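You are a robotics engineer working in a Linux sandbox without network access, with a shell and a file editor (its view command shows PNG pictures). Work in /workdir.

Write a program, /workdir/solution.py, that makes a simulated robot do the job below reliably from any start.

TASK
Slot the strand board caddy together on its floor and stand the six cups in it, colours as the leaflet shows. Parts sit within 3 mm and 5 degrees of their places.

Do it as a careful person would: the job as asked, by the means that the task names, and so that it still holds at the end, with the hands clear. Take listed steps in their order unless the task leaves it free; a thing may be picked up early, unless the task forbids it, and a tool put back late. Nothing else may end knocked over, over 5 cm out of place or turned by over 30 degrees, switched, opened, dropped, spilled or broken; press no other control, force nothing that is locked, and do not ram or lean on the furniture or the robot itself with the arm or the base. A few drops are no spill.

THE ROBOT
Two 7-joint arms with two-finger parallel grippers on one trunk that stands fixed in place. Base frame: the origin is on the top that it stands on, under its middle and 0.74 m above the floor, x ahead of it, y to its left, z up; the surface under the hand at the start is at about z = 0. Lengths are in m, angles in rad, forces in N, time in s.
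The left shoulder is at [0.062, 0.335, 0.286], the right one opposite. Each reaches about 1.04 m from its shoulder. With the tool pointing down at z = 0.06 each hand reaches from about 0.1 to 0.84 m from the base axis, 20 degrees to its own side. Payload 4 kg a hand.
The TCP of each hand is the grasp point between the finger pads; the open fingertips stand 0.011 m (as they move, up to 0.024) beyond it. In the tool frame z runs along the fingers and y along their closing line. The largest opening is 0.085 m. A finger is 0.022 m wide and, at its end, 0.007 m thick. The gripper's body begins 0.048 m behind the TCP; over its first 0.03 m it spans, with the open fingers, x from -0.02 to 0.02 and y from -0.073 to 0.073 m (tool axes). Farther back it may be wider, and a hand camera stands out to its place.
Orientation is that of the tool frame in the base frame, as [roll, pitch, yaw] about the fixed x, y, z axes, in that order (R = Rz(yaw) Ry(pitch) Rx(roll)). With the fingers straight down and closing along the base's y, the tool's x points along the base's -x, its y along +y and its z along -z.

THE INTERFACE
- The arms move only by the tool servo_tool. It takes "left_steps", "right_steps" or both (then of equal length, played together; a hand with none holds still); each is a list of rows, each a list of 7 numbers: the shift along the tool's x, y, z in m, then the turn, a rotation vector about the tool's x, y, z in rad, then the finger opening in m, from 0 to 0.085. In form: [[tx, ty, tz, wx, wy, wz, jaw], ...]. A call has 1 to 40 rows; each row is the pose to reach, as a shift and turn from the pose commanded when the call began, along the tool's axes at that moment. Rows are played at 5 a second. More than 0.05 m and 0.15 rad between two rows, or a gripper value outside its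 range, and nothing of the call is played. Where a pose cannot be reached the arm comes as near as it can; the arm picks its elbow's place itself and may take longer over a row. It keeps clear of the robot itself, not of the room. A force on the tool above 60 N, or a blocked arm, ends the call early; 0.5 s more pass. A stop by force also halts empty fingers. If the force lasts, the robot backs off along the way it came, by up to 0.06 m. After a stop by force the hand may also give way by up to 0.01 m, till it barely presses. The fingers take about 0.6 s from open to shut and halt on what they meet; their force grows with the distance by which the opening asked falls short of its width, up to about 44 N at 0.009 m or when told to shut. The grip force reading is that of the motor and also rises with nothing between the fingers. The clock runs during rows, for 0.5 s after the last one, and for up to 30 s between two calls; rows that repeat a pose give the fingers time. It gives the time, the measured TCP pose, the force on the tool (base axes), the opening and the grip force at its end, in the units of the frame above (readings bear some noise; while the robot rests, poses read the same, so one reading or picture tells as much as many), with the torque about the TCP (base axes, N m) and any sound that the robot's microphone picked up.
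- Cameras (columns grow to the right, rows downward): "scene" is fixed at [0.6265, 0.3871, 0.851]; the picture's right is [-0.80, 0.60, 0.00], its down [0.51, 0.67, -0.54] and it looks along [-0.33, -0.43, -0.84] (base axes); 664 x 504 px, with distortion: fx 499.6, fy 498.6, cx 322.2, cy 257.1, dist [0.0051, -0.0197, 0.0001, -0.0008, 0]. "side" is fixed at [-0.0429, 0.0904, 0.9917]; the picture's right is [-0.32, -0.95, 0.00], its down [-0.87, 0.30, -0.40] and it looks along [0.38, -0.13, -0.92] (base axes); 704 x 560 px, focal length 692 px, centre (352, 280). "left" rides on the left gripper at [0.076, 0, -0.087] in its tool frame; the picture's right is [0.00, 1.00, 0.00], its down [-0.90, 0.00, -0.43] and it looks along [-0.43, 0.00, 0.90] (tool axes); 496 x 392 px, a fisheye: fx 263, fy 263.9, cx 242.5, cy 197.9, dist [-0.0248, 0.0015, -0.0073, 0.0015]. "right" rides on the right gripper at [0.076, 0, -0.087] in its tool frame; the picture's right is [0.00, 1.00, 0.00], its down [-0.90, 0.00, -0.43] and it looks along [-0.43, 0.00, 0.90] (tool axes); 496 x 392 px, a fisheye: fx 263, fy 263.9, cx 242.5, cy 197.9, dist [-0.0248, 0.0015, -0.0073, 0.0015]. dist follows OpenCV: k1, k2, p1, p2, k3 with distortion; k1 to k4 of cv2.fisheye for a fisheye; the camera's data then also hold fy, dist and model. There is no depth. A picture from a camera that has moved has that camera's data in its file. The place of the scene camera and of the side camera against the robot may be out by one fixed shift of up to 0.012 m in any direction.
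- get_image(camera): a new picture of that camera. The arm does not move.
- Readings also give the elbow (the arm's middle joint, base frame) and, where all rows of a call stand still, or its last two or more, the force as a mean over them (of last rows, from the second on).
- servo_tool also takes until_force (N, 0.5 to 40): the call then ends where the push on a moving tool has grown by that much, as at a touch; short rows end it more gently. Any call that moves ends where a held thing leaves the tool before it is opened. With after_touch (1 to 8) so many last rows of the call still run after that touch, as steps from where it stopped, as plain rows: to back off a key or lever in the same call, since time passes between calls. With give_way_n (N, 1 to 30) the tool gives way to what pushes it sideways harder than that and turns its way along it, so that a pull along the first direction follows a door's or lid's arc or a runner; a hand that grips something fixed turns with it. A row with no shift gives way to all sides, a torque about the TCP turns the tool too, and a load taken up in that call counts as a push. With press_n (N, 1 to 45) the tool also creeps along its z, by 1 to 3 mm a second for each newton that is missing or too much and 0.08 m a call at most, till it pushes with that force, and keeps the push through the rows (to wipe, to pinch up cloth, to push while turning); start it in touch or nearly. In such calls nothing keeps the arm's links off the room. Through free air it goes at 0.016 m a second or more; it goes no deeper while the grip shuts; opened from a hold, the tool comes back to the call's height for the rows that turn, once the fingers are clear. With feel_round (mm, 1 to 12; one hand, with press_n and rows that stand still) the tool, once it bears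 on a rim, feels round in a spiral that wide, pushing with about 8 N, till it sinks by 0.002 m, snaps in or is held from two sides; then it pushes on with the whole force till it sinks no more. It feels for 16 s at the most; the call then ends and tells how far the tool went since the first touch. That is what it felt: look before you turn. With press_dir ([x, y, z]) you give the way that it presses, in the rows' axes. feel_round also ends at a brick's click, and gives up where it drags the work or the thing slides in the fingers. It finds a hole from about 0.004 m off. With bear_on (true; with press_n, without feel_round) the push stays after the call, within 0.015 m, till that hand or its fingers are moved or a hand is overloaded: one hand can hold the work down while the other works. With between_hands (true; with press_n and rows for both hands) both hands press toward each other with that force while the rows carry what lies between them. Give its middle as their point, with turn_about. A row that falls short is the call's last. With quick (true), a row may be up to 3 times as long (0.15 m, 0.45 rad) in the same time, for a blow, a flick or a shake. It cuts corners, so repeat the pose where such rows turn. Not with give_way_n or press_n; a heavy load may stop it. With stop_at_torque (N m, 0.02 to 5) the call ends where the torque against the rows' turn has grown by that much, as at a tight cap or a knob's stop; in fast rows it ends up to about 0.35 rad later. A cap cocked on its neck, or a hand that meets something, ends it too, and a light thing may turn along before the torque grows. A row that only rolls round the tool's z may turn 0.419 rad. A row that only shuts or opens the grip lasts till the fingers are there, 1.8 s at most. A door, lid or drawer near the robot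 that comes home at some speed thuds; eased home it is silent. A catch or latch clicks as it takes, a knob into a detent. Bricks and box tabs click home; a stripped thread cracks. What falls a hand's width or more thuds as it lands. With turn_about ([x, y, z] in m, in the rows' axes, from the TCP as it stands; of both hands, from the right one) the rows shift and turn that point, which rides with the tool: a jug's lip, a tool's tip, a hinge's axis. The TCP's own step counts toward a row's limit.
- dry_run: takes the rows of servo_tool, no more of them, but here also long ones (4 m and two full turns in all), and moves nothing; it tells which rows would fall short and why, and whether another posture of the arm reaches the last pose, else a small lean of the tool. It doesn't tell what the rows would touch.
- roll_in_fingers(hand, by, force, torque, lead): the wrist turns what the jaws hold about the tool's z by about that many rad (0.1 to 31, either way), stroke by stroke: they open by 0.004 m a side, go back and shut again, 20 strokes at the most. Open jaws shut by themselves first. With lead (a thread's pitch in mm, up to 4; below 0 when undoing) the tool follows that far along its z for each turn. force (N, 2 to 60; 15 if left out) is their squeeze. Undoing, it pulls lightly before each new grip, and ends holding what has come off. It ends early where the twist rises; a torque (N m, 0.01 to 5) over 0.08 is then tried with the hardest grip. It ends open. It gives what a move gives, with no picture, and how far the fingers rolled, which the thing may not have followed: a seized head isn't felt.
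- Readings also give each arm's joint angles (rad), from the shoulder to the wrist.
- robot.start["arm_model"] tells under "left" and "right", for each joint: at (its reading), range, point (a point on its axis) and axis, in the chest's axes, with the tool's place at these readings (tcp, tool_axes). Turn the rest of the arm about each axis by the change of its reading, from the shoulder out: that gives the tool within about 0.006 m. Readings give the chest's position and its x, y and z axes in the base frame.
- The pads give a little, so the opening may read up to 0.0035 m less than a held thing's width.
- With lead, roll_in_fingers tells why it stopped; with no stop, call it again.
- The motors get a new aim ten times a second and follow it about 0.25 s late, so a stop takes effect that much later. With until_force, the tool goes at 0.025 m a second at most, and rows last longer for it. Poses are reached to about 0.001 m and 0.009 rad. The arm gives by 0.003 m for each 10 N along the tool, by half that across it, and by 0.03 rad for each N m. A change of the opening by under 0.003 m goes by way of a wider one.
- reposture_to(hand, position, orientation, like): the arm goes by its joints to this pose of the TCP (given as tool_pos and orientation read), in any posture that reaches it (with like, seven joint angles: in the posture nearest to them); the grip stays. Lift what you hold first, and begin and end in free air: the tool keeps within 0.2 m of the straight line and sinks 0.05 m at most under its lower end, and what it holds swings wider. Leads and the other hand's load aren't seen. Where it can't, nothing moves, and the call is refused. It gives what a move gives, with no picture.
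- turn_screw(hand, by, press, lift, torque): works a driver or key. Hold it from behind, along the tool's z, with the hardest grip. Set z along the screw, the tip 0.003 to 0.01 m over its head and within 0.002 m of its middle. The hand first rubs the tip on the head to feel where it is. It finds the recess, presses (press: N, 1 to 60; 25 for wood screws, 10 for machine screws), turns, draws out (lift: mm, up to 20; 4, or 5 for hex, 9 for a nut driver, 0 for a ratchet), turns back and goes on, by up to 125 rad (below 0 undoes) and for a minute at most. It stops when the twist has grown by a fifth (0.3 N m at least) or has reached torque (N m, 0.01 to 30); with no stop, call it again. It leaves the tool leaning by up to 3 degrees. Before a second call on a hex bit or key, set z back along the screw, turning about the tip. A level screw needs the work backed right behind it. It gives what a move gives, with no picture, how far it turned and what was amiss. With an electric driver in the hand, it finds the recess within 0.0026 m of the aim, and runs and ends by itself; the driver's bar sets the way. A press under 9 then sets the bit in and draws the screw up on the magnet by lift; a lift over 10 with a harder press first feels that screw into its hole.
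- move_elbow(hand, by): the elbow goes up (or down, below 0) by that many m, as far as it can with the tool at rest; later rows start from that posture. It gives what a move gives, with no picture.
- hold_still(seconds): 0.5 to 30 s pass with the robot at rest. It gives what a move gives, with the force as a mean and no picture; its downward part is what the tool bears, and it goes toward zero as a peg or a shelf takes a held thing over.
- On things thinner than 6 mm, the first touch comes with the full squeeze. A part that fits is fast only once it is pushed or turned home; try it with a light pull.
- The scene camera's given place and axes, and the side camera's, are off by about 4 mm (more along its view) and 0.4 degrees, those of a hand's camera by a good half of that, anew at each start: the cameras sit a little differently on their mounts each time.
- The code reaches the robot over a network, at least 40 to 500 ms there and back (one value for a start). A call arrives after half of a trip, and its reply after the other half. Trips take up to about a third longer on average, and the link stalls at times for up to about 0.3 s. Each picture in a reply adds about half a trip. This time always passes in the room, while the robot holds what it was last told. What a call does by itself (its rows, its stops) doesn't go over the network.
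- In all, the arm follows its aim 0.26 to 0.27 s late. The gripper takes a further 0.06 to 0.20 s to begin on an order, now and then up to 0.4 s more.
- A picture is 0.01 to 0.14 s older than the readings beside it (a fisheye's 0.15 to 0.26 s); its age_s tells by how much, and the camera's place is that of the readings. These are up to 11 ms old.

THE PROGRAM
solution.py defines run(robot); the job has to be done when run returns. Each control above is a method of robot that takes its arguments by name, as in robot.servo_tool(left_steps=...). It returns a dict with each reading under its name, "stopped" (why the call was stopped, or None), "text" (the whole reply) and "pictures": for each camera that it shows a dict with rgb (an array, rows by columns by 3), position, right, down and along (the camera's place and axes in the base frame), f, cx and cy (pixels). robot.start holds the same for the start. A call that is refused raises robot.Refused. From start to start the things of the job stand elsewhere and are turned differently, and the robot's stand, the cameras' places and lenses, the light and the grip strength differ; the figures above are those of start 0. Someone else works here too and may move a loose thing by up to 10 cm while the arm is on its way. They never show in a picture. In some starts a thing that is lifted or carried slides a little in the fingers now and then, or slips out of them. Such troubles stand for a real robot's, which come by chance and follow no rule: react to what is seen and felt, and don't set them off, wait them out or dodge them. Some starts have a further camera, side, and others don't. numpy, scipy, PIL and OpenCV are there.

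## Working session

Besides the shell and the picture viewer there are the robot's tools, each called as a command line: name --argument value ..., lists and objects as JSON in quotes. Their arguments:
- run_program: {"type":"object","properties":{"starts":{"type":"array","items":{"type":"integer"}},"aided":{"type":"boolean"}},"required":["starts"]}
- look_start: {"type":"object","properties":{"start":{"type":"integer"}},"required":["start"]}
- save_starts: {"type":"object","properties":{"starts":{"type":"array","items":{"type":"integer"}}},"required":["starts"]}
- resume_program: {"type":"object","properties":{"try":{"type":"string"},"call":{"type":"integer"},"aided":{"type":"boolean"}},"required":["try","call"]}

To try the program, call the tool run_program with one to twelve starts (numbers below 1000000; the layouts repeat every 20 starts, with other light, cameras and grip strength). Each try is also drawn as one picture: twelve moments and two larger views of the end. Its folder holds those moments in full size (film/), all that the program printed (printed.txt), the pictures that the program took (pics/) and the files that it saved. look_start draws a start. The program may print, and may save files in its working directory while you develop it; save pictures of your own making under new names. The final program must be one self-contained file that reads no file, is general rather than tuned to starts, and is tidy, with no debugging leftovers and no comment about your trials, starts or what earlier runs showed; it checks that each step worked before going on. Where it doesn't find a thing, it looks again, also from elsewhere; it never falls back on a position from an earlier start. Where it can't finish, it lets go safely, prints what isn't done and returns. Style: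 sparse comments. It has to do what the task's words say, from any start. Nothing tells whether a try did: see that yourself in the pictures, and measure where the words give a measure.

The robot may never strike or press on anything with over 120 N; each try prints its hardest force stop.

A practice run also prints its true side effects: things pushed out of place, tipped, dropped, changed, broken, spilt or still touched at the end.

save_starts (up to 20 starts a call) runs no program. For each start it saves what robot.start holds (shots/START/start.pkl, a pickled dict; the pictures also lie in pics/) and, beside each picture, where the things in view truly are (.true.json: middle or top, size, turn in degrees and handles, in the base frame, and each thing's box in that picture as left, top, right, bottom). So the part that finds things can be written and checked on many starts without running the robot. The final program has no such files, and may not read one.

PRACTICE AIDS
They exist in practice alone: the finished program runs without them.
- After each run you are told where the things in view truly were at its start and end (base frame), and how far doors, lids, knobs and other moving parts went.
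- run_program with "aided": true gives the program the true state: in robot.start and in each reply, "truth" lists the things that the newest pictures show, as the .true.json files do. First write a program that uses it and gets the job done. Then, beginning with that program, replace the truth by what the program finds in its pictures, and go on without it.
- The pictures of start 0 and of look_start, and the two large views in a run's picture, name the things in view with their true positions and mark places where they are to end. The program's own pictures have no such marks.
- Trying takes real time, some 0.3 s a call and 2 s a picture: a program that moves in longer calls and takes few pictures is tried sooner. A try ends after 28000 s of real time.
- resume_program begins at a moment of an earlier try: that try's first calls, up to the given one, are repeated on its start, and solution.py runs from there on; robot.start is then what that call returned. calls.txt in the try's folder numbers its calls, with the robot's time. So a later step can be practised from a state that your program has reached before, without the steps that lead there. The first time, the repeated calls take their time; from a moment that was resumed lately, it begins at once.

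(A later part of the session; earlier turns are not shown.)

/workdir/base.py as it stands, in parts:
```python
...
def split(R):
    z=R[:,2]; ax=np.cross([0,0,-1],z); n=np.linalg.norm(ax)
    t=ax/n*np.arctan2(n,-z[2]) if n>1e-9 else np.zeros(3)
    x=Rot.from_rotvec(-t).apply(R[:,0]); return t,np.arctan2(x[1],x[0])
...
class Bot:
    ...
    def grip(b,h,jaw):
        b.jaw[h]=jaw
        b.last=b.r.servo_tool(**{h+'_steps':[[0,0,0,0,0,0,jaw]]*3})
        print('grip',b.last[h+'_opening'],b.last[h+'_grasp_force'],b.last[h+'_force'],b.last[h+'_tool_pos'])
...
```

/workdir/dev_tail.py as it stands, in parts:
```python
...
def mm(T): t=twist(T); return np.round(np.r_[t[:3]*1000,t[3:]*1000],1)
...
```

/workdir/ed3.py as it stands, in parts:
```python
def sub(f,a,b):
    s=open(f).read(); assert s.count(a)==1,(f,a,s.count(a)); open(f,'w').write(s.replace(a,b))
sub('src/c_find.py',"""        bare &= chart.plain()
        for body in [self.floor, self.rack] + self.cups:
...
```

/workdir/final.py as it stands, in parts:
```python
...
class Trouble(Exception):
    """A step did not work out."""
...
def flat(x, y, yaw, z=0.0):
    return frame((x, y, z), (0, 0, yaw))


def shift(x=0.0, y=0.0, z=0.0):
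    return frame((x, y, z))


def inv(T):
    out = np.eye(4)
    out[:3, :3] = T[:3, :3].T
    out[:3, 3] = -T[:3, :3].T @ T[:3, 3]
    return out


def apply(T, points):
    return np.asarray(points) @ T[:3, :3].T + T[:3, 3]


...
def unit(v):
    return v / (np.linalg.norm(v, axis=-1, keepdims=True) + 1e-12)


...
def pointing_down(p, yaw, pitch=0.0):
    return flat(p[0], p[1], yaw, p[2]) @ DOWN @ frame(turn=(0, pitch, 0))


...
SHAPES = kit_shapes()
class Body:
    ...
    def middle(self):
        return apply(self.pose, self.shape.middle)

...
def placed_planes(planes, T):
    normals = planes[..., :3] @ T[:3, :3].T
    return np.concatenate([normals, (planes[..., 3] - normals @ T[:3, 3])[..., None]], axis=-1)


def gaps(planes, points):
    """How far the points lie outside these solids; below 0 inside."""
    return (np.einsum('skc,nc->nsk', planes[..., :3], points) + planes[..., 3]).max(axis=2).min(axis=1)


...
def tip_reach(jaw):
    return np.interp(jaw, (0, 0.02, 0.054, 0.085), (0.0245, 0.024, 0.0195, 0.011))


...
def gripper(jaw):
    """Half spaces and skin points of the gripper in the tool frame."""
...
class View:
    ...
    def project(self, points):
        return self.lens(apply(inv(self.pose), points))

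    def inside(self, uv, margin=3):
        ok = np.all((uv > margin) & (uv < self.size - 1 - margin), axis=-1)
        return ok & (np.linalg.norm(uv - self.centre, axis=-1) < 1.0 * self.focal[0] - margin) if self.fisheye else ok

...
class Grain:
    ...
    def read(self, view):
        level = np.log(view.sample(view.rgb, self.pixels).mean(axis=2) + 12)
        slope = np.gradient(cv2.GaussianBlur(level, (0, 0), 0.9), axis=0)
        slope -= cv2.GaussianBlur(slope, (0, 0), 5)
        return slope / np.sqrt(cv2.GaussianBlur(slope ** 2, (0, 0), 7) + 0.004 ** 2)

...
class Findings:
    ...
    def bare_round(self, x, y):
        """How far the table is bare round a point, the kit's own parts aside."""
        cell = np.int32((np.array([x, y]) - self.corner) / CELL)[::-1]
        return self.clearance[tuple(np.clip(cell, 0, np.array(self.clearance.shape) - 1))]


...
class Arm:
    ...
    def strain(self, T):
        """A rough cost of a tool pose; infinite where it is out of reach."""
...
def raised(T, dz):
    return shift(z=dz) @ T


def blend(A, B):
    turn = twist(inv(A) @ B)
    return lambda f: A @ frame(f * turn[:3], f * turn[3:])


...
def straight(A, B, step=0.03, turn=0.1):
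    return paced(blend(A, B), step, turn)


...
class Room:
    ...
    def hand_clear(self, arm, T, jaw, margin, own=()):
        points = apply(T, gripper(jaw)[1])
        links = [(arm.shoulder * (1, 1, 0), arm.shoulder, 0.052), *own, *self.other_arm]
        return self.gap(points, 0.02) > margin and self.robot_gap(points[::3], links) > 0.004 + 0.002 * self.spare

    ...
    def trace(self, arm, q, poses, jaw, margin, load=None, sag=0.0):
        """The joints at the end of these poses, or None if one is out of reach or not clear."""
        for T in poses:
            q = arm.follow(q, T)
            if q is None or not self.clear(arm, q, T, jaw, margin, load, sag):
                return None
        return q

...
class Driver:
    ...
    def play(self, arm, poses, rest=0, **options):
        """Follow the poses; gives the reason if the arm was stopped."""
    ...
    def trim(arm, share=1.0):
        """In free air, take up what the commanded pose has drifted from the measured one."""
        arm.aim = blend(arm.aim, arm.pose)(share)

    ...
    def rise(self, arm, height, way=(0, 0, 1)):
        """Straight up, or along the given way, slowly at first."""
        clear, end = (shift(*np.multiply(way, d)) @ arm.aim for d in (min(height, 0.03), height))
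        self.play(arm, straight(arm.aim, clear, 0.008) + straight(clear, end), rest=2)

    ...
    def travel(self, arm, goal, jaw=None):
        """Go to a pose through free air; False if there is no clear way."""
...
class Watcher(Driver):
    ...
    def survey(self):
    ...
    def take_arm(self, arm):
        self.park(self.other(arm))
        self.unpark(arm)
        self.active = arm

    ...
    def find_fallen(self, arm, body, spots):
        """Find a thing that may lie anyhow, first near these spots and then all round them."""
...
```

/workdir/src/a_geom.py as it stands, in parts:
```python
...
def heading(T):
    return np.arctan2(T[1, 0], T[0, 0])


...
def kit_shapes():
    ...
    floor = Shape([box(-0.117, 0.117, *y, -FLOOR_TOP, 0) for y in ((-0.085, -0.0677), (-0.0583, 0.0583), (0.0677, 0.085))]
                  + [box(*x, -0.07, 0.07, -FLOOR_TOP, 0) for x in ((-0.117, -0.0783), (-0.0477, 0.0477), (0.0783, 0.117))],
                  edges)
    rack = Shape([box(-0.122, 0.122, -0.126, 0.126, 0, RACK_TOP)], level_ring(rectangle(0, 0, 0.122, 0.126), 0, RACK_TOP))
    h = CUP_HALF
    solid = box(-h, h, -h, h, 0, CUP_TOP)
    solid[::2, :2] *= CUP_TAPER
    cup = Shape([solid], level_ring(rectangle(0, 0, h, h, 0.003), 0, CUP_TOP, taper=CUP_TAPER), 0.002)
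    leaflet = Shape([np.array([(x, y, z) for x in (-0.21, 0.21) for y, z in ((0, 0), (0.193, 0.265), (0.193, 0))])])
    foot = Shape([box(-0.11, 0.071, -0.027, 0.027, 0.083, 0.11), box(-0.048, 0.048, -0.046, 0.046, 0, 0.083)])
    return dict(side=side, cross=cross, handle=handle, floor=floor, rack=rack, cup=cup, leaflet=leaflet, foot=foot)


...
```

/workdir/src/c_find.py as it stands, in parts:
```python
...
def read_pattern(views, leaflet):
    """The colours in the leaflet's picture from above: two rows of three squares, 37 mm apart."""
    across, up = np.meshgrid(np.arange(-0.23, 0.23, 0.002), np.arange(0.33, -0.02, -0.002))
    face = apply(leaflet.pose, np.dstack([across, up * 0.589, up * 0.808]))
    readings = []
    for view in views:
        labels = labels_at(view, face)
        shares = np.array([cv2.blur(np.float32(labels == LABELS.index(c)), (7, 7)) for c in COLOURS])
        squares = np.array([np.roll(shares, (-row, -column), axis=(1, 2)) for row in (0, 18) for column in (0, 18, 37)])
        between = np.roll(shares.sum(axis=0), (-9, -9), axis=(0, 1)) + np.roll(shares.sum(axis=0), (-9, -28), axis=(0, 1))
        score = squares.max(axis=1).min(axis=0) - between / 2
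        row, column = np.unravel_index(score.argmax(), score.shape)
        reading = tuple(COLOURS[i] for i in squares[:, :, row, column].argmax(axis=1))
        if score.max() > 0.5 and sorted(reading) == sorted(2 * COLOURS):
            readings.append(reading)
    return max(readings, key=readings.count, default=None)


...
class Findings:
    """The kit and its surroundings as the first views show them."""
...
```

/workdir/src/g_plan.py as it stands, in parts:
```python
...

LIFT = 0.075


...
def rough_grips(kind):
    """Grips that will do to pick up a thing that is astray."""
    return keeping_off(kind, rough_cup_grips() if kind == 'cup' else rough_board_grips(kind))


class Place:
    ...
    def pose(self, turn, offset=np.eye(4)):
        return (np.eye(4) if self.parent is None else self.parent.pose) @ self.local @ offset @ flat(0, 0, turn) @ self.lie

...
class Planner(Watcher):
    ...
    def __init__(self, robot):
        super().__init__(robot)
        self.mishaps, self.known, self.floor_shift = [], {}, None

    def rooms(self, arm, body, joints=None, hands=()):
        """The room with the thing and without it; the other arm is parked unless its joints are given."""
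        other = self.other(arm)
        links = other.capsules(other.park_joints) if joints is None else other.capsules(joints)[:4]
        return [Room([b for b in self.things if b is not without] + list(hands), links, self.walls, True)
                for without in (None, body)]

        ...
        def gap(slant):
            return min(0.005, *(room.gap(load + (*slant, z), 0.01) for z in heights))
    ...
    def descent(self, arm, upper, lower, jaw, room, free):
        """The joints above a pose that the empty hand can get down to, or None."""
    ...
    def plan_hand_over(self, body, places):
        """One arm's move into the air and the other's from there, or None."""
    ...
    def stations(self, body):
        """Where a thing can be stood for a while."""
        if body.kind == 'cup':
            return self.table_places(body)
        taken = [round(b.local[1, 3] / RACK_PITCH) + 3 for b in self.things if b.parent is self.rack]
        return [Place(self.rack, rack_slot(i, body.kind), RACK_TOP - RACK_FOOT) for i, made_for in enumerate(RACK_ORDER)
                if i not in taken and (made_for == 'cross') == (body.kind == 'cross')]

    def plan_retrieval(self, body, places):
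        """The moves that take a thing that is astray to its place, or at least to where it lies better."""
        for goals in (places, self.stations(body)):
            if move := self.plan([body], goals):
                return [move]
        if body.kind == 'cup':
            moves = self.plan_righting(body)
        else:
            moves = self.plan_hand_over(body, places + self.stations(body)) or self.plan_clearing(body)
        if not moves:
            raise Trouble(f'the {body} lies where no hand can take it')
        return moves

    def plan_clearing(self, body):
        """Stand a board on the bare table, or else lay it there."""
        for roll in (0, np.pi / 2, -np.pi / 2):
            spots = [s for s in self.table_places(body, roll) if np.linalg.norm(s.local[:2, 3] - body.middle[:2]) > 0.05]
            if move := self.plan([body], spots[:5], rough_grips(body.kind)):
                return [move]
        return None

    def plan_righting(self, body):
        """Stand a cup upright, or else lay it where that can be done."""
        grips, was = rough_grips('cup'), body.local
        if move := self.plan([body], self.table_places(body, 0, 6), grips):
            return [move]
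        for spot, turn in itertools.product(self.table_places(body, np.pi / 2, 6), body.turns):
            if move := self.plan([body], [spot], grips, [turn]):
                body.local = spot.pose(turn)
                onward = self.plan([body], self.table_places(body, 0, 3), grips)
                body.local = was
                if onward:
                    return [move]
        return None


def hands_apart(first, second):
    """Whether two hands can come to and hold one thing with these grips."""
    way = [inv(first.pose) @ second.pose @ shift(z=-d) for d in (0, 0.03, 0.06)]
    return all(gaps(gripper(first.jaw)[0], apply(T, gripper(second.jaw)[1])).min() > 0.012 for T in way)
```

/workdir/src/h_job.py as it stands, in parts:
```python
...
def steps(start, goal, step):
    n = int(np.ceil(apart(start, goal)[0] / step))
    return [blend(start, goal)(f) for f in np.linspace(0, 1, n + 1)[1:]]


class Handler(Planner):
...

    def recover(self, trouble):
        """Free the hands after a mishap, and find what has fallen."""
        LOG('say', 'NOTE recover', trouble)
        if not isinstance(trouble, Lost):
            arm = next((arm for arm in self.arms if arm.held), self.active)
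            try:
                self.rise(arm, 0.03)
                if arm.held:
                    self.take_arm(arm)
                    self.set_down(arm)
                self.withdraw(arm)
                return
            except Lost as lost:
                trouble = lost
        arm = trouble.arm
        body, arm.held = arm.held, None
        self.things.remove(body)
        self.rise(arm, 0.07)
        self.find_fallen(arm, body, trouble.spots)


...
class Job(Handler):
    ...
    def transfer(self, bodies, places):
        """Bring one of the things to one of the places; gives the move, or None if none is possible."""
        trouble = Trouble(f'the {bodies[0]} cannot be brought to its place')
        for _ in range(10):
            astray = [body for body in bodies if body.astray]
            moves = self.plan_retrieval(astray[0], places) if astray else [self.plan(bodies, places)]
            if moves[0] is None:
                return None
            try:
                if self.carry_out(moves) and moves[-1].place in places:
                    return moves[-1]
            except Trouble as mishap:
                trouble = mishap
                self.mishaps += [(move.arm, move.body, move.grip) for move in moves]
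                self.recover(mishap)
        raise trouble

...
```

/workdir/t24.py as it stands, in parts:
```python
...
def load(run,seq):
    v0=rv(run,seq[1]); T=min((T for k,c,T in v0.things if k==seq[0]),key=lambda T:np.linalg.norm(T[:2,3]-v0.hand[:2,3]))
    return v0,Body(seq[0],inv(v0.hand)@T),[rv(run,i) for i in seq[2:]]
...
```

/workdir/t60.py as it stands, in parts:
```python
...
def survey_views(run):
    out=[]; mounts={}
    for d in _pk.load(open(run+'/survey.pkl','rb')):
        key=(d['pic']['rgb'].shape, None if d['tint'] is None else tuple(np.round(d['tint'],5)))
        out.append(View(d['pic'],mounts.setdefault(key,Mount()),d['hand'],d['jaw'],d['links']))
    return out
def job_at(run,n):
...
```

resume_program --try "038_start279" --call 254

```text
start 279: the program ran to its end; ended at 690 s after 12 calls; force stops 0; side effects: none; picture: runs/041_start279/film.png
truly, at the start (base frame, m): caddy floor middle [0.255, -0.114, 0.006], turned -90.0 degrees; caddy side middle [0.157, 0.185, 0.034], turned -100.0 degrees; caddy side middle [0.263, 0.166, 0.034], turned -100.0 degrees; cross board middle [0.192, 0.179, 0.028], turned -100.0 degrees; cross board middle [0.228, 0.173, 0.028], turned -100.0 degrees; cross board middle [0.299, 0.16, 0.028], turned -100.0 degrees; cross board middle [0.334, 0.154, 0.028], turned -100.0 degrees; handle board middle [0.37, 0.148, 0.066], turned -100.0 degrees; red parts cup middle [0.288, -0.417, 0.031], turned 29.0 degrees; red parts cup middle [0.063, -0.195, 0.031], turned 17.0 degrees; yellow parts cup middle [0.495, -0.389, 0.031], turned 61.0 degrees; yellow parts cup middle [0.401, -0.55, 0.031], turned -67.0 degrees; blue parts cup middle [0.385, -0.314, 0.031], turned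 -86.0 degrees; blue parts cup middle [0.197, -0.33, 0.031], turned 5.0 degrees; caddy leaflet middle [0.567, -0.092, 0.133], turned -93.0 degrees; spacer sleeve middle [0.335, -0.565, 0.011], turned -90.0 degrees
truly, at the end (base frame, m): caddy floor middle [0.255, -0.116, 0.006], turned -90.0 degrees; caddy side middle [0.192, -0.117, 0.029], turned -90.0 degrees; caddy side middle [0.318, -0.116, 0.029], turned -90.0 degrees; cross board middle [0.255, -0.085, 0.034], turned -180.0 degrees; cross board middle [0.229, 0.172, 0.028], turned -100.0 degrees; cross board middle [0.299, 0.16, 0.028], turned -100.0 degrees; cross board middle [0.335, 0.154, 0.028], turned -100.0 degrees; handle board middle [0.096, 0.195, 0.017], turned -99.0 degrees; red parts cup middle [0.288, -0.417, 0.031], turned 29.0 degrees; red parts cup middle [0.063, -0.195, 0.031], turned 17.0 degrees; yellow parts cup middle [0.495, -0.389, 0.031], turned 61.0 degrees; yellow parts cup middle [0.405, -0.481, 0.031], turned -92.0 degrees; blue parts cup middle [0.385, -0.314, 0.031], turned -86.0 degrees; blue parts cup middle [0.197, -0.33, 0.031], turned 5.0 degrees; caddy leaflet middle [0.567, -0.088, 0.133], turned -93.0 degrees
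None
5 [ 548.5 -447.6  168.8] [-0.2  0.9  0.2] [0.2 0.6 1.2] 60 None
6 [ 550.4 -419.   183.8] [-1.1  1.7  0.2] [-0.3 -1.  -0.6] 42 None
7 [ 552.9 -391.2  198.8] [-1.4  1.6  0.2] [0.3 0.3 0.7] 43 None
8 [ 555.8 -363.3  208.7] [-1.1  1.1 -0.2] [-0.4  0.6  0.2] 25 None
9 [ 557.5 -335.6  218.1] [-1.9  0.2 -1.1] [ 0.2 -0.1  0.1] 27 None
10 [ 558.9 -306.   223.8] [-2.7  0.8 -1.1] [ 0.4  0.8 -0.5] 29 None
11 [ 561.  -276.2  235.4] [-2.3  1.7  0.1] [ 0.3  0.5 -0.1] 35 None
12 [ 562.3 -246.2  239.7] [-2.3  2.5 -0.4] [ 0.9  0.  -0.1] 37 None
13 [ 563.4 -218.8  244.1] [-1.9  1.   0.2] [ 1.  -0.2  1. ] 39 None
14 [ 562.8 -190.1  241.8] [-2.5  0.6 -0.3] [-0.5 -0.3  0.7] 39 None
15 [ 561.9 -159.9  239.8] [-2.7  1.7 -0.6] [0.4 0.4 0.3] 39 None
```

```bash
cd /workdir && cat > t69.py <<'EOF'
exec(open('t60.py').read())
vs=survey_views('runs/038_start279'); ims=[]
T=flat(0.567,-0.092,np.radians(-93))@shift(0,-0.0965,0); C=SHAPES['leaflet'].corners
for v in vs:
    im=cv2.resize(np.uint8(v.rgb.clip(0,255))[...,::-1],None,fx=2,fy=2,interpolation=cv2.INTER_CUBIC)
    uvs=[]
    for i,j in itertools.combinations(range(6),2):
        if (np.abs(C[i]-C[j])[0]<1e-6) or np.abs(C[i]-C[j])[1:].max()<1e-6:
            uv=v.project(apply(T,np.linspace(C[i],C[j],30))); uv=uv[v.inside(uv)]; uvs+=list(uv)
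            for q in uv: cv2.circle(im,tuple(np.int32(2*q+0.5).tolist()),1,(0,0,255),-1)
    if len(uvs)>200:
        c=np.int32(np.min(uvs,0)+np.max(uvs,0)); x,y=np.clip(c-[260,250],0,np.array(im.shape[1::-1])-[520,500]); ims.append(im[y:y+500,x:x+520])
print(len(ims)); ims=ims[:6]
while len(ims)%3: ims.append(ims[0]*0)
cv2.imwrite('v/a.png',np.vstack([np.hstack(ims[i:i+3]) for i in range(0,len(ims),3)]))
EOF
OMP_NUM_THREADS=1 python t69.py
```

```text
8
```

View /workdir/v/a.png

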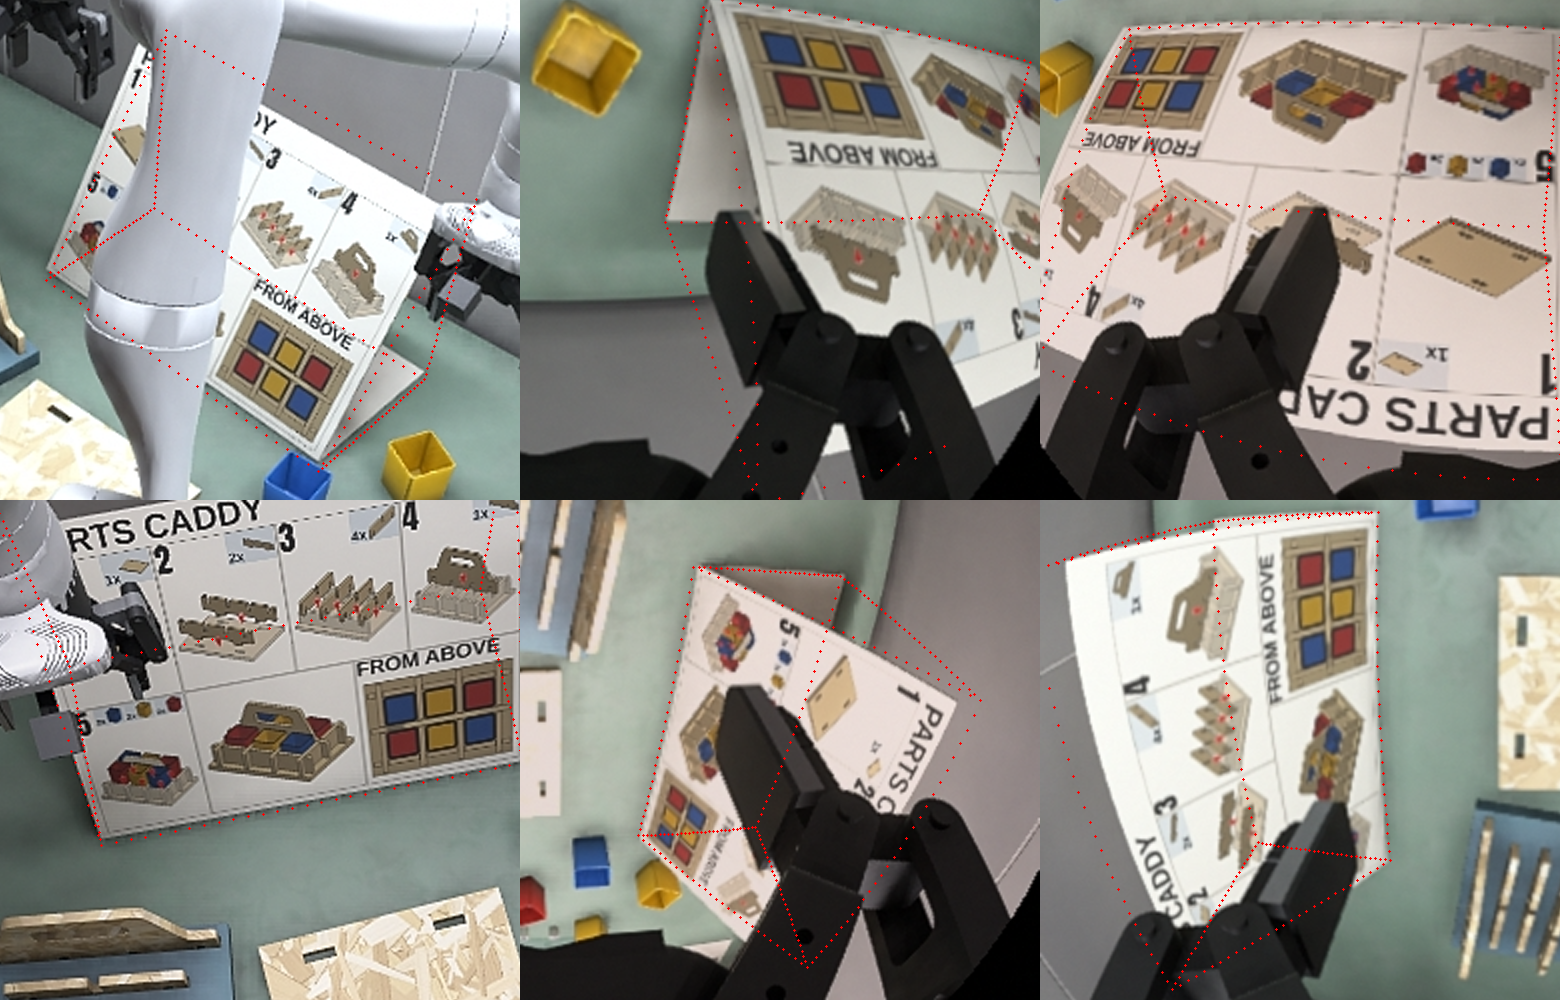

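```bash
cd /workdir && sed -i 's/C=SHAPES\[.leaflet.\].corners/C=np.array([(x,y,z) for x in (-0.21,0.21) for y,z in ((0,0),(0.14,0.265),(0.193,0))])/' t69.py && OMP_NUM_THREADS=1 python t69.py
```

```text
8
```

View /workdir/v/a.png

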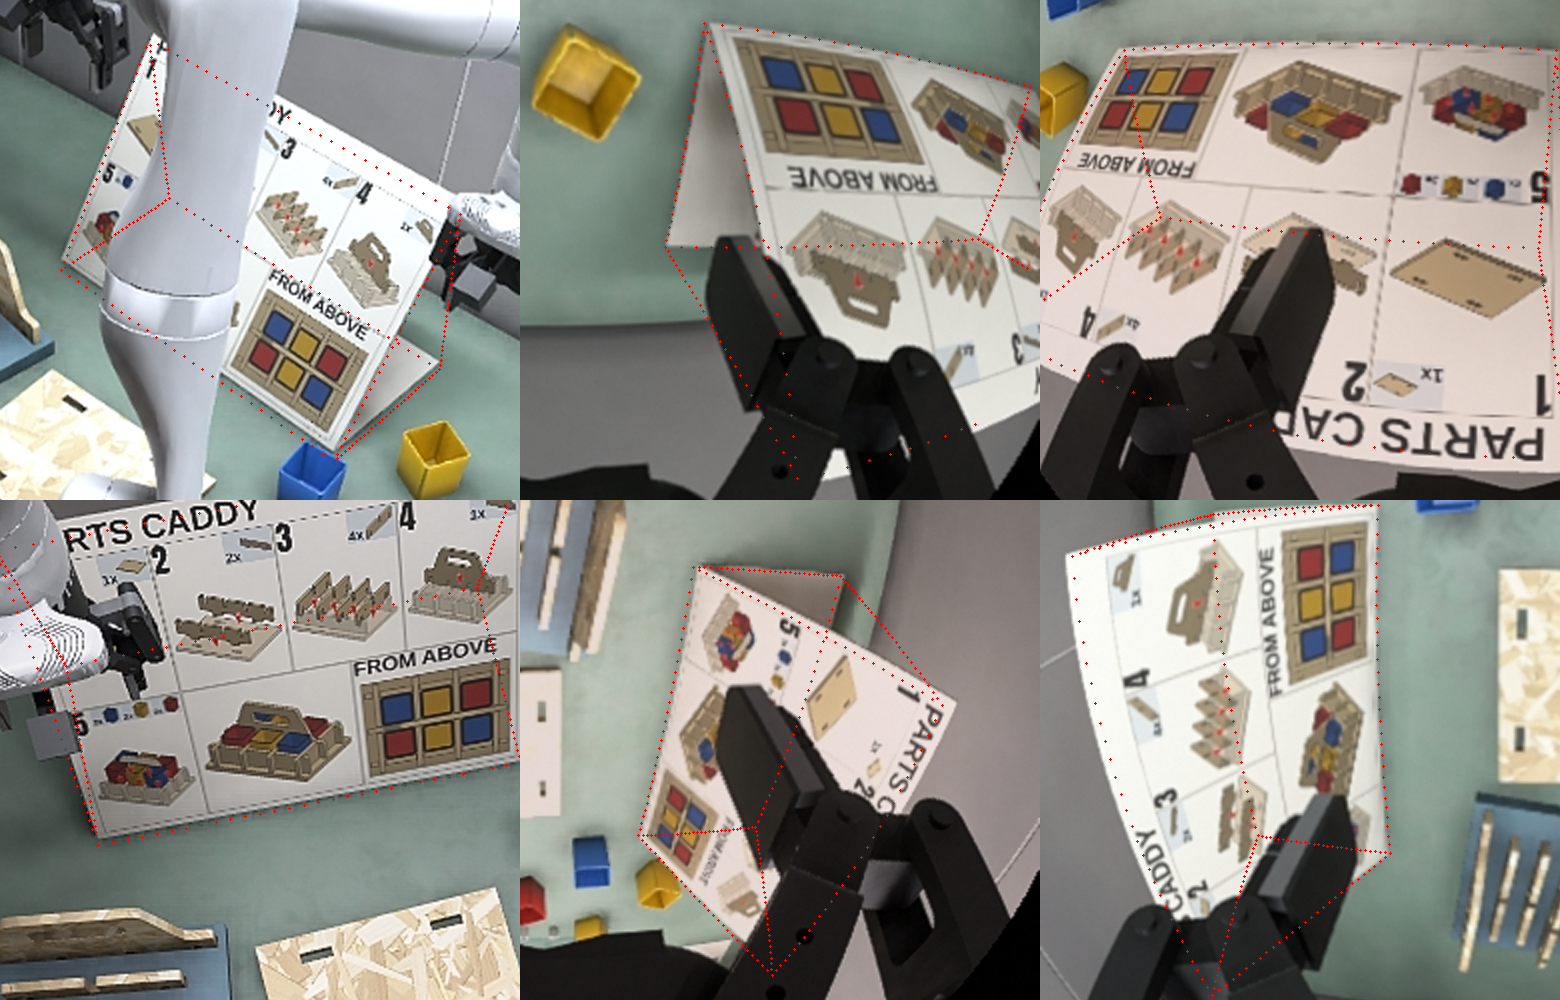

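```bash
cd /workdir && cat > ed4.py <<'EOF'
exec(open('ed3.py').read().split("sub('src")[0])
sub('src/a_geom.py',"((0, 0), (0.193, 0.265), (0.193, 0))","((0, 0), (0.146, 0.27), (0.193, 0))")
sub('src/c_find.py',"up * 0.589, up * 0.808","up * 0.5, up * 0.866")
EOF
python ed4.py; cat > t70.py <<'EOF'
exec(open('t60.py').read())
import json,glob
runs=sorted(glob.glob('runs/03[0-8]*/survey.pkl'))[int(sys.argv[1])::2]; bad=0; errs=[]
for f in runs:
    run=f[:-11]; s=int(run.split('start')[1])%20
    F=Findings(survey_views(run))
    tr=[t for f in glob.glob('shots/%d/pics/*.true.json'%s) for t in json.load(open(f))['things'] if t['name']=='caddy leaflet']
    if F.missing or F.pattern!=('blue','yellow','red','red','yellow','blue'): print(run,F.missing,F.pattern)
    if tr:
        t=tr[0]; T=min((b.pose for b in F.leaflets),key=lambda T:np.linalg.norm(apply(T,(0,0.0965,0))[:2]-t['centre'][:2]))
        errs.append([*(apply(T,(0,0.0965,0))[:2]-t['centre'][:2])*1000,np.degrees(heading(T))-t['yaw'],len(F.leaflets)])
e=np.array(errs); print(len(runs),e.mean(0).round(1),e.std(0).round(1),np.abs(e).max(0).round(1))
EOF
export OMP_NUM_THREADS=1; (python t70.py 0 > o1.txt 2>&1 & python t70.py 1 > o2.txt 2>&1; wait); cat o1.txt o2.txt
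grep -A22 "STOP.*left the tool" runs/0[23]*/log.txt | grep "STOP\|NOTE found" | sed 's/stopped in //; s/: the held thing left the tool; the commanded pose is now the measured one//; s/runs.//; s/.log.txt//' | cut -c1-130
```

```text
Still running in the background as job /tmp/bash_jobs.1000/b40dfd939a88 (pid 13989).
```

```bash
cat /tmp/bash_jobs.1000/b40dfd939a88/stdout | cut -c1-140; cat /tmp/bash_jobs.1000/b40dfd939a88/stderr | tail -5
```

```text
32 [ 3.9 -0.6  0.3  1.8] [2.2 2.3 0.8 0.4] [8.5 4.6 2.  2. ]
32 [ 3.5 -0.5  0.   1.9] [1.9 3.6 0.8 0.4] [6.5 9.7 2.  3. ]
027_start32:593 STOP row 13 (left hand) op 0.0 [ 190.6 -348.8  140.3]
027_start32-596 NOTE found yellow cup 0.00 [ 0. 23. 35.] [ 0.    0.04 -1.  ] spot [ 190. -348.   30.]
027_start32-596 NOTE found yellow cup 0.00 [ 0. 23. 35.] [ 0.    0.04 -1.  ] spot [ 190. -348.   30.]
027_start32-645 NOTE found yellow cup 1.87 [ 203. -265.   33.] [-0.22  0.93  0.3 ] spot [ 190. -348.   30.]
027_start36:790 STOP row 13 (right hand) op 0.0 [171.7 227.8 189. ]
027_start36-819 NOTE found handle board 1.75 [172. 229.  66.] [ 0. -0.  1.] spot [172. 227.  30.]
027_start36:1020 STOP row 13 (right hand) op 0.0 [162.8 228.4 200.6]
027_start36-1045 NOTE found handle board 1.91 [216. 217.  27.] [ 0.97 -0.22  0.01] spot [162. 230.  30.]
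027_start76:146 STOP row 1 (left hand) op 0.0 [ 310.8 -131.1   89. ]
027_start76-174 NOTE found side board 1.21 [ 315. -132.   28.] [-0.  0.  1.] spot [ 311. -131.   30.]
027_start84:841 STOP row 1 (right hand) op 0.0 [ 504.7 -373.4  139.8]
027_start84-870 NOTE found blue cup 1.89 [ 450. -434.   25.] [-0.49 -0.87  0.03] spot [ 505. -373.   30.]
028_start201:705 STOP row 13 (right hand) op 0.1 [ 427.8 -271.   139.8]
028_start201-733 NOTE found blue cup 1.94 [ 421. -305.   31.] [0.01 0.01 1.  ] spot [ 427. -270.   30.]
028_start201:911 STOP row 13 (left hand) op 0.0 [369.4 -61.9 230.1]
028_start201-938 NOTE found blue cup 1.78 [ 365. -206.   26.] [ 0.48 -0.88  0.01] spot [ 307. -123.   30.]
029_start210:649 STOP row 13 (right hand) op 0.1 [ 582.9 -304.9  140.7]
029_start210-675 NOTE found red cup 1.92 [ 582. -299.   32.] [-0.    0.01  1.  ] spot [ 583. -305.   30.]
029_start214:226 STOP row 13 (left hand) op 0.0 [185.4 611.8 125.5]
029_start214-251 NOTE found cross board 1.49 [185. 612.  27.] [0. 0. 1.] spot [185. 612.  30.]
029_start214:787 STOP row 1 (right hand) op 0.0 [208.1 204.1 138.9]
029_start214-813 NOTE found blue cup 1.93 [189. 205.  31.] [0.01 0.   1.  ] spot [207. 205.  30.]
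029_start74:145 STOP row 1 (left hand) op 0.1 [416.2 302.   88.4]
029_start74-167 NOTE found side board 1.38 [415. 301.  28.] [-0.    0.01  1.  ] spot [406. 366.  30.]
029_start74:628 STOP row 8 (left hand) op 0.0 [329.4 209.4 217.7]
029_start74-652 NOTE found blue cup 1.89 [183. 131.  30.] [0.02 0.01 1.  ] spot [295. 156.  30.]
030_start226:703 STOP row 9 (left hand) op 0.1 [262.  -75.9 169.7]
030_start226-729 NOTE found blue cup 1.88 [326.  19.  25.] [-0.06  1.    0.04] spot [ 303. -114.   30.]
031_start234:615 STOP row 8 (left hand) op 0.0 [447.2 143.  161.4]
031_start234-646 NOTE found yellow cup 1.97 [466.  58.  31.] [0. 0. 1.] spot [464.  83.  30.]
031_start235:688 STOP row 1 (left hand) op 0.0 [ 207.1 -319.5  140.9]
031_start235-699 NOTE found blue cup 1.54 [ 148. -315.   30.] [-0.98 -0.21 -0.01] spot [ 208. -320.   30.]
031_start235:788 STOP row 13 (right hand) op 0.0 [179.   12.  113.2]
031_start235-813 NOTE found blue cup 1.83 [165.   4.  25.] [-0.15  0.99  0.03] spot [179.  12.  30.]
031_start235:907 STOP row 13 (right hand) op 0.1 [509.1  34.4 138.9]
031_start235-935 NOTE found blue cup 1.88 [484.  27.  32.] [-0.01 -0.    1.  ] spot [510.  34.  30.]
032_start242:586 STOP row 13 (right hand) op 0.2 [ 291.9 -456.4  139.2]
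032_start242-616 NOTE found yellow cup 1.92 [ 280. -459.   31.] [-0.  0.  1.] spot [ 291. -457.   30.]
032_start243:455 STOP row 1 (right hand) op 0.2 [320.6  77.9 124.8]
032_start243-484 NOTE found cross board 1.69 [359.  67.  26.] [ 0.96 -0.26  0.  ] spot [322.  78.  30.]
032_start246:845 STOP row 11 (right hand) op 0.0 [ 468.5 -264.4  133.8]
032_start246-872 NOTE found blue cup 1.91 [ 465. -386.   32.] [-0.  0.  1.] spot [ 470. -354.   30.]
033_start265:490 STOP row 9 (right hand) op 0.0 [300.1 181.4 193.7]
033_start265-517 NOTE found handle board 1.69 [320. 259.  26.] [ 0.98 -0.21  0.  ] spot [260. 259.  30.]
035_start268:484 STOP row 13 (left hand) op 0.1 [ 236.5 -167.6   95.1]
035_start268-510 NOTE found cross board 1.52 [ 240. -123.    4.] [ 1.   -0.05  0.01] spot [ 237. -168.   30.]
035_start268:1173 STOP row 9 (right hand) op 0.0 [486.7 -94.1 179.5]
035_start268-1203 NOTE found red cup 1.91 [ 515. -153.   32.] [-0. -0.  1.] spot [ 523. -176.   30.]
038_start269:1170 STOP row 12 (left hand) op 0.1 [ 207.5 -272.7  131.4]
038_start269-1184 NOTE found blue cup 1.81 [ 211. -249.   30.] [0.03 0.05 1.  ] spot [ 207. -272.   30.]
038_start276:407 STOP row 13 (right hand) op 0.0 [312.3 196.8 125.1]
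038_start276-435 NOTE found cross board 1.52 [324. 191.  34.] [ 0.77 -0.19  0.61] spot [311. 196.  30.]
038_start278:639 STOP row 13 (right hand) op 0.2 [ 446.7 -452.5  140.6]
038_start278-665 NOTE found blue cup 1.96 [ 455. -455.   31.] [-0.    0.01  1.  ] spot [ 447. -454.   30.]
```

```bash
cd /workdir && sed -n 1,94p src/a_geom.py && cat src/c_z_fallen.py | sed -n 1,168p | grep -n "def \|\"\"\"" 
```

```text
"""Slot the strand board caddy together and stand the six cups in it."""
import contextlib
import itertools

import cv2
import numpy as np
from scipy.spatial import ConvexHull
from scipy.spatial.transform import Rotation

# The kit, in metres.
PITCH, THICK, WALL = 0.063, 0.009, 0.044
FLOOR_TOP, RACK_TOP, RACK_FOOT, RACK_PITCH = 0.012, 0.022, 0.006, 0.036
TAB, CUP_HALF, CUP_TOP, CUP_TAPER = 0.011, 0.0253, 0.062, 0.905
RACK_ORDER = ('side', 'cross', 'cross', 'side', 'cross', 'cross', 'handle')
COLOURS = ('red', 'yellow', 'blue')


class Trouble(Exception):
    """A step did not work out."""


class Lost(Trouble):
    """What a hand held has left it, somewhere near these spots."""

    def __init__(self, arm, spots):
        super().__init__(f'the {arm.held} slipped out of the {arm.name} hand')
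        self.arm, self.spots = arm, spots


# ---------------------------------------------------------------- frames

def frame(p=(0, 0, 0), turn=(0, 0, 0)):
    T = np.eye(4)
    T[:3, :3] = Rotation.from_rotvec(turn).as_matrix()
    T[:3, 3] = p
    return T


def flat(x, y, yaw, z=0.0):
    return frame((x, y, z), (0, 0, yaw))


def shift(x=0.0, y=0.0, z=0.0):
    return frame((x, y, z))


def inv(T):
    out = np.eye(4)
    out[:3, :3] = T[:3, :3].T
    out[:3, 3] = -T[:3, :3].T @ T[:3, 3]
    return out


def apply(T, points):
    return np.asarray(points) @ T[:3, :3].T + T[:3, 3]


def lattice(*marks):
    return np.stack(np.meshgrid(*marks), axis=-1)


def twist(T):
    return np.r_[T[:3, 3], Rotation.from_matrix(T[:3, :3]).as_rotvec()]


def apart(A, B):
    d = twist(inv(A) @ B)
    return np.linalg.norm(d[:3]), np.linalg.norm(d[3:])


def heading(T):
    return np.arctan2(T[1, 0], T[0, 0])


def wrap(angle):
    return (angle + np.pi) % (2 * np.pi) - np.pi


def unit(v):
    return v / (np.linalg.norm(v, axis=-1, keepdims=True) + 1e-12)


DOWN = frame(turn=(np.pi, 0, 0))


def pointing_down(p, yaw, pitch=0.0):
    return flat(p[0], p[1], yaw, p[2]) @ DOWN @ frame(turn=(0, pitch, 0))


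# ---------------------------------------------------------------- shapes

def box(x0, x1, y0, y1, z0, z1):
    return np.array(list(itertools.product((x0, x1), (y0, y1), (z0, z1))), float)

8:def distance_to(body, points):
13:    """Depths of the wood that two views, side by side, both show."""
16:    def __init__(self, views, spot):
35:    def sees_past(self, points):
36:        """Whether the sight goes on beyond these points."""
45:def stray_points(reliefs, scene, spot):
46:    """Wood that no known thing accounts for."""
55:def plane_guesses(points, eye):
56:    """Frames whose x-z plane may be the middle plane of a board among these points."""
83:def match_outlines(body, planes, points, reliefs):
84:    """For each plane, the score and the best pose of a board within it."""
108:def find_board(body, pairs, scene, spot):
109:    """Set a board to where it lies in these pairs of views; gives how sure that is, from 0 to 2."""
125:def silhouette(view, body):
132:def find_cup(body, pairs, scene, spot):
133:    """Set a cup to where it lies in these pairs of views; gives how sure that is, from 0 to 2."""
146:    def cover(T):
150:    def climb(T):
```

```bash
cd /workdir && cat > ed5.py <<'EOF'
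exec(open('ed3.py').read().split("sub('src")[0])
sub('src/g_plan.py',"LIFT = 0.075\n","LIFT, PUSH, SHUT = 0.075, 0.03, 0.001\n")
sub('src/g_plan.py',"self.mishaps, self.known, self.floor_shift = [], {}, None","self.mishaps, self.nudges, self.known, self.floor_shift = [], [], {}, None")
sub('src/g_plan.py','''        """The moves that take a thing that is astray to its place, or at least to where it lies better."""
''','''        """The moves that take a thing that is astray to its place, or at least to where it lies better; or None."""
''')
sub('src/g_plan.py','''        if body.kind == 'cup':
            moves = self.plan_righting(body)
        else:
            moves = self.plan_hand_over(body, places + self.stations(body)) or self.plan_clearing(body)
        if not moves:
            raise Trouble(f'the {body} lies where no hand can take it')
        return moves
''','''        if body.kind == 'cup':
            return self.plan_righting(body)
        return self.plan_hand_over(body, places + self.stations(body)) or self.plan_clearing(body)
''')
sub('src/g_plan.py','''                if onward:
                    return [move]
        return None

''','''                if onward:
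                    return [move]
        return None

    def push_cost(self, body, way, arm, free):
        """A push is good if it opens grips or makes the thing lean less, and has not been tried."""
        moved, skin = shift(*PUSH * way) @ body.pose, apply(body.pose, body.shape.skin)
        if self.found.bare_round(*(body.middle + PUSH * way)[:2]) < min(0.04, self.found.bare_round(*body.middle[:2])):
            return np.inf
        tools = [moved @ grip.pose for grip in rough_grips(body.kind) if np.isfinite(arm.strain(moved @ grip.pose))]
        gain = sum(free.hand_clear(arm, T, 0.05, 0.004) for T in tools) * (free.gap(skin + PUSH * way, 0.01) > -0.003)
        lean = skin[skin[:, 2] > body.middle[2]].mean(axis=0) - body.middle
        tried = [way @ earlier for thing, earlier in self.nudges if thing is body]
        return sum(2 * abs(along) + along for along in tried) - np.log1p(gain) - 50 * way @ lean

    def pushes(self, body, track, arm, free):
        """Starts and ends for the shut fingers to push a thing along a track's x, each as low as it can be."""
        planes, hand, way = placed_planes(body.shape.planes, body.pose), gripper(SHUT)[1], track[:3, 0]
        marks = np.arange(-0.15, 0, 0.003)
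        for aside, quarter in itertools.product((0, 0.02, -0.02, 0.05, -0.05), range(4)):
            for z in np.arange(0.003, body.middle[2] + 0.003, 0.002):
                level = track @ pointing_down((0, aside, z + tip_reach(SHUT)), quarter * np.pi / 2)
                tips = apply(level, hand[hand[:, 2] > 0])
                touch = next((x for x in marks if gaps(planes, tips + x * way).min() < 0.002), None)
                ends = [] if touch is None else [shift(*(touch + x) * way) @ level for x in (-0.008, PUSH)]
                if ends and all(free.hand_clear(arm, blend(*ends)(f), SHUT, 0.002) for f in np.linspace(0, 1, 5)):
                    yield ends
                    break

    def plan_push(self, body):
        """The arm, start and end of a push that may bring a thing to where it can be taken."""
        axis, self.known = body.pose[:3, np.abs(body.pose[2, :3]).argmin()], {}
        tracks = [flat(*body.middle[:2], np.arctan2(axis[1], axis[0]) + quarter * np.pi / 2) for quarter in range(4)]
        options = [(self.push_cost(body, track[:3, 0], arm, rooms[1]), track, arm, *rooms)
                   for arm in self.arms for rooms in [self.rooms(arm, body)] for track in tracks]
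        for cost, track, arm, room, free in sorted(options, key=lambda option: option[0]):
            LOG('say', '   push option', arm.name, track[:2, 0].round(2), '%.2f' % cost)
            for start, end in self.pushes(body, track, arm, free) if np.isfinite(cost) else ():
                if arm.strain(start) < 2 and self.found.bare_round(*start[:2, 3]) > 0.01:
                    q = self.descent(arm, raised(start, LIFT), start, SHUT, room, room)
                    if q is not None and free.trace(arm, q, straight(raised(end, LIFT), end), SHUT, 0.002) is not None:
                        return arm, start, end
        raise Trouble(f'the {body} lies where no hand can take it')

''')
sub('src/h_job.py','''    def recover(self, trouble):
''','''    def nudge(self, body):
        """Push a thing that no hand can take a little way, and find it anew."""
        arm, start, end = self.plan_push(body)
        way = unit((end - start)[:3, 3])
        self.nudges.append((body, way))
        self.take_arm(arm)
        if self.travel(arm, raised(start, LIFT), SHUT):
            self.play(arm, straight(arm.aim, raised(start, 0.036), 0.015), rest=3)
            self.trim(arm, 0.7)
            if not self.play(arm, steps(arm.aim, start, 0.004), rest=1, until_force=4):
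                self.play(arm, steps(start, end, 0.003), rest=1, until_force=5)
                LOG('say', 'NOTE nudge', way.round(2), np.round(1000 * (arm.pose - start)[:3, 3]), arm.force)
                self.rise(arm, 0.005, -way)
            self.rise(arm, LIFT)
        self.find_fallen(arm, body, [body.middle])

    def recover(self, trouble):
''')
sub('src/h_job.py','''            if moves[0] is None:
                return None
            try:
''','''            if moves is None:
                self.nudge(astray[0])
                continue
            if moves[0] is None:
                return None
            try:
''')
EOF
python ed5.py && cat > t71.py <<'EOF'
exec(open('t60.py').read())
import time
def LOG(what,*a):
    if what=='say': print(*a)
job=job_at(sys.argv[1],int(sys.argv[2]))
b=[b for b in job.things if b.astray][0]; print(b,mm(b.pose))
t=time.time(); arm,s,e=job.plan_push(b); print(arm.name,mm(s),mm(e),time.time()-t)
EOF
OMP_NUM_THREADS=1 python t71.py runs/038_start276 52
```

```text
cross board [ 306.8  195.2   20.6  777.1  605.3 1228.9]
   push option left [ 0.97 -0.24] -0.49
left [ 282.1  180.7   51.5  380.3 3118.5    0. ] [ 319.   171.5   51.5  380.3 3118.5    0. ] 6.2766313552856445
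```

```bash
cd /workdir && cat >> t71.py <<'EOF'
axis=b.pose[:3,0]; 
for arm in job.arms:
    room,free=job.rooms(arm,b)
    for k in range(4):
        track=flat(*b.middle[:2],np.arctan2(axis[1],axis[0])+k*np.pi/2)
        print(arm.name,track[:2,0].round(2),'%.2f'%job.push_cost(b,track[:3,0],arm,free),[(np.round(1000*(inv(track)@s)[:3,3]).tolist(),round(arm.strain(s),1),job.descent(arm,raised(s,LIFT),s,SHUT,room,room) is not None) for s,e in job.pushes(b,track,arm,free)][:6])
EOF
OMP_NUM_THREADS=1 python t71.py runs/038_start276 52 | sed 's/np.float64//g'
```

```text
cross board [ 306.8  195.2   20.6  777.1  605.3 1228.9]
   push option left [ 0.97 -0.24] -0.49
left [ 282.1  180.7   51.5  380.3 3118.5    0. ] [ 319.   171.5   51.5  380.3 3118.5    0. ] 6.236208438873291
left [0.24 0.97] -0.04 [([-104.0, 0.0, 51.0], (0.7), True), ([-104.0, 0.0, 55.0], (0.0), True), ([-101.0, 20.0, 49.0], (0.0), True), ([-104.0, 20.0, 49.0], (0.6), True), ([-101.0, 20.0, 49.0], (0.0), True), ([-98.0, 20.0, 55.0], (0.0), True)]
left [-0.97  0.24] 0.49 []
left [-0.24 -0.97] 0.04 [([-104.0, 0.0, 55.0], (0.0), True), ([-104.0, 0.0, 51.0], inf, True), ([-101.0, -20.0, 49.0], (0.3), True), ([-98.0, -20.0, 55.0], (0.3), True), ([-101.0, -20.0, 49.0], (0.3), True), ([-104.0, -20.0, 49.0], inf, True)]
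left [ 0.97 -0.24] -0.49 [([-38.0, 0.0, 51.0], inf, True), ([-38.0, 20.0, 51.0], inf, False), ([-38.0, -20.0, 51.0], (1.7), True), ([-38.0, 50.0, 51.0], inf, False), ([-38.0, -50.0, 51.0], (1.1), True)]
right [0.24 0.97] -0.04 [([-104.0, 0.0, 51.0], (0.0), True), ([-104.0, 0.0, 55.0], (0.0), True), ([-101.0, 20.0, 49.0], (0.0), True), ([-104.0, 20.0, 49.0], (0.0), True), ([-101.0, 20.0, 49.0], inf, True), ([-98.0, 20.0, 55.0], (0.0), True)]
right [-0.97  0.24] 0.49 []
right [-0.24 -0.97] 0.04 [([-104.0, 0.0, 55.0], (0.5), True), ([-104.0, 0.0, 51.0], (0.5), True), ([-101.0, -20.0, 49.0], inf, False), ([-98.0, -20.0, 55.0], (0.3), True), ([-101.0, -20.0, 49.0], (0.4), True), ([-104.0, -20.0, 49.0], (0.4), True)]
right [ 0.97 -0.24] -0.49 [([-38.0, 0.0, 51.0], (0.0), True), ([-38.0, 20.0, 51.0], (0.0), True), ([-38.0, -20.0, 51.0], (0.0), True), ([-38.0, 50.0, 51.0], (0.0), True), ([-38.0, -50.0, 51.0], (0.0), True)]
```

```bash
cd /workdir && cat > t72.py <<'EOF'
exec(open('t60.py').read())
job=job_at(sys.argv[1],int(sys.argv[2])); b=[b for b in job.things if b.astray][0]
arm=job.arms[1]; room,free=job.rooms(arm,b); axis=b.pose[:3,0]
track=flat(*b.middle[:2],np.arctan2(axis[1],axis[0])+3*np.pi/2); way=track[:3,0]; hand=gripper(SHUT)[1]; planes=placed_planes(b.shape.planes,b.pose)
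for z in (0.023,0.025,0.027):
    level=track@pointing_down((0,0,z+tip_reach(SHUT)),0); tips=apply(level,hand[hand[:,2]>0])
    touch=next((x for x in np.arange(-0.15,0,0.003) if gaps(planes,tips+x*way).min()<0.002),None)
    print(z,touch,[[(str(t),round(1000*gaps(placed_planes(t.shape.planes,t.pose),apply(shift(*(touch+x)*way)@level,hand)).min(),1)) for t in job.things if t is not b and gaps(placed_planes(t.shape.planes,t.pose),apply(shift(*(touch+x)*way)@level,hand)).min()<0.006] for x in (-0.008,0.03)])
EOF
OMP_NUM_THREADS=1 python t72.py runs/038_start276 52 | sed 's/np.float64//g'
```

```text
0.023 -0.029999999999999888 [[('rack', (1.0)), ('handle board', (-2.1))], [('rack', (1.0)), ('handle board', (-2.5))]]
0.025 -0.03299999999999989 [[('rack', (3.0)), ('handle board', (0.9))], [('rack', (3.0)), ('handle board', (-3.5))]]
0.027 -0.029999999999999888 [[('rack', (5.0)), ('handle board', (-1.5))], [('rack', (5.0)), ('handle board', (-1.5))]]
```

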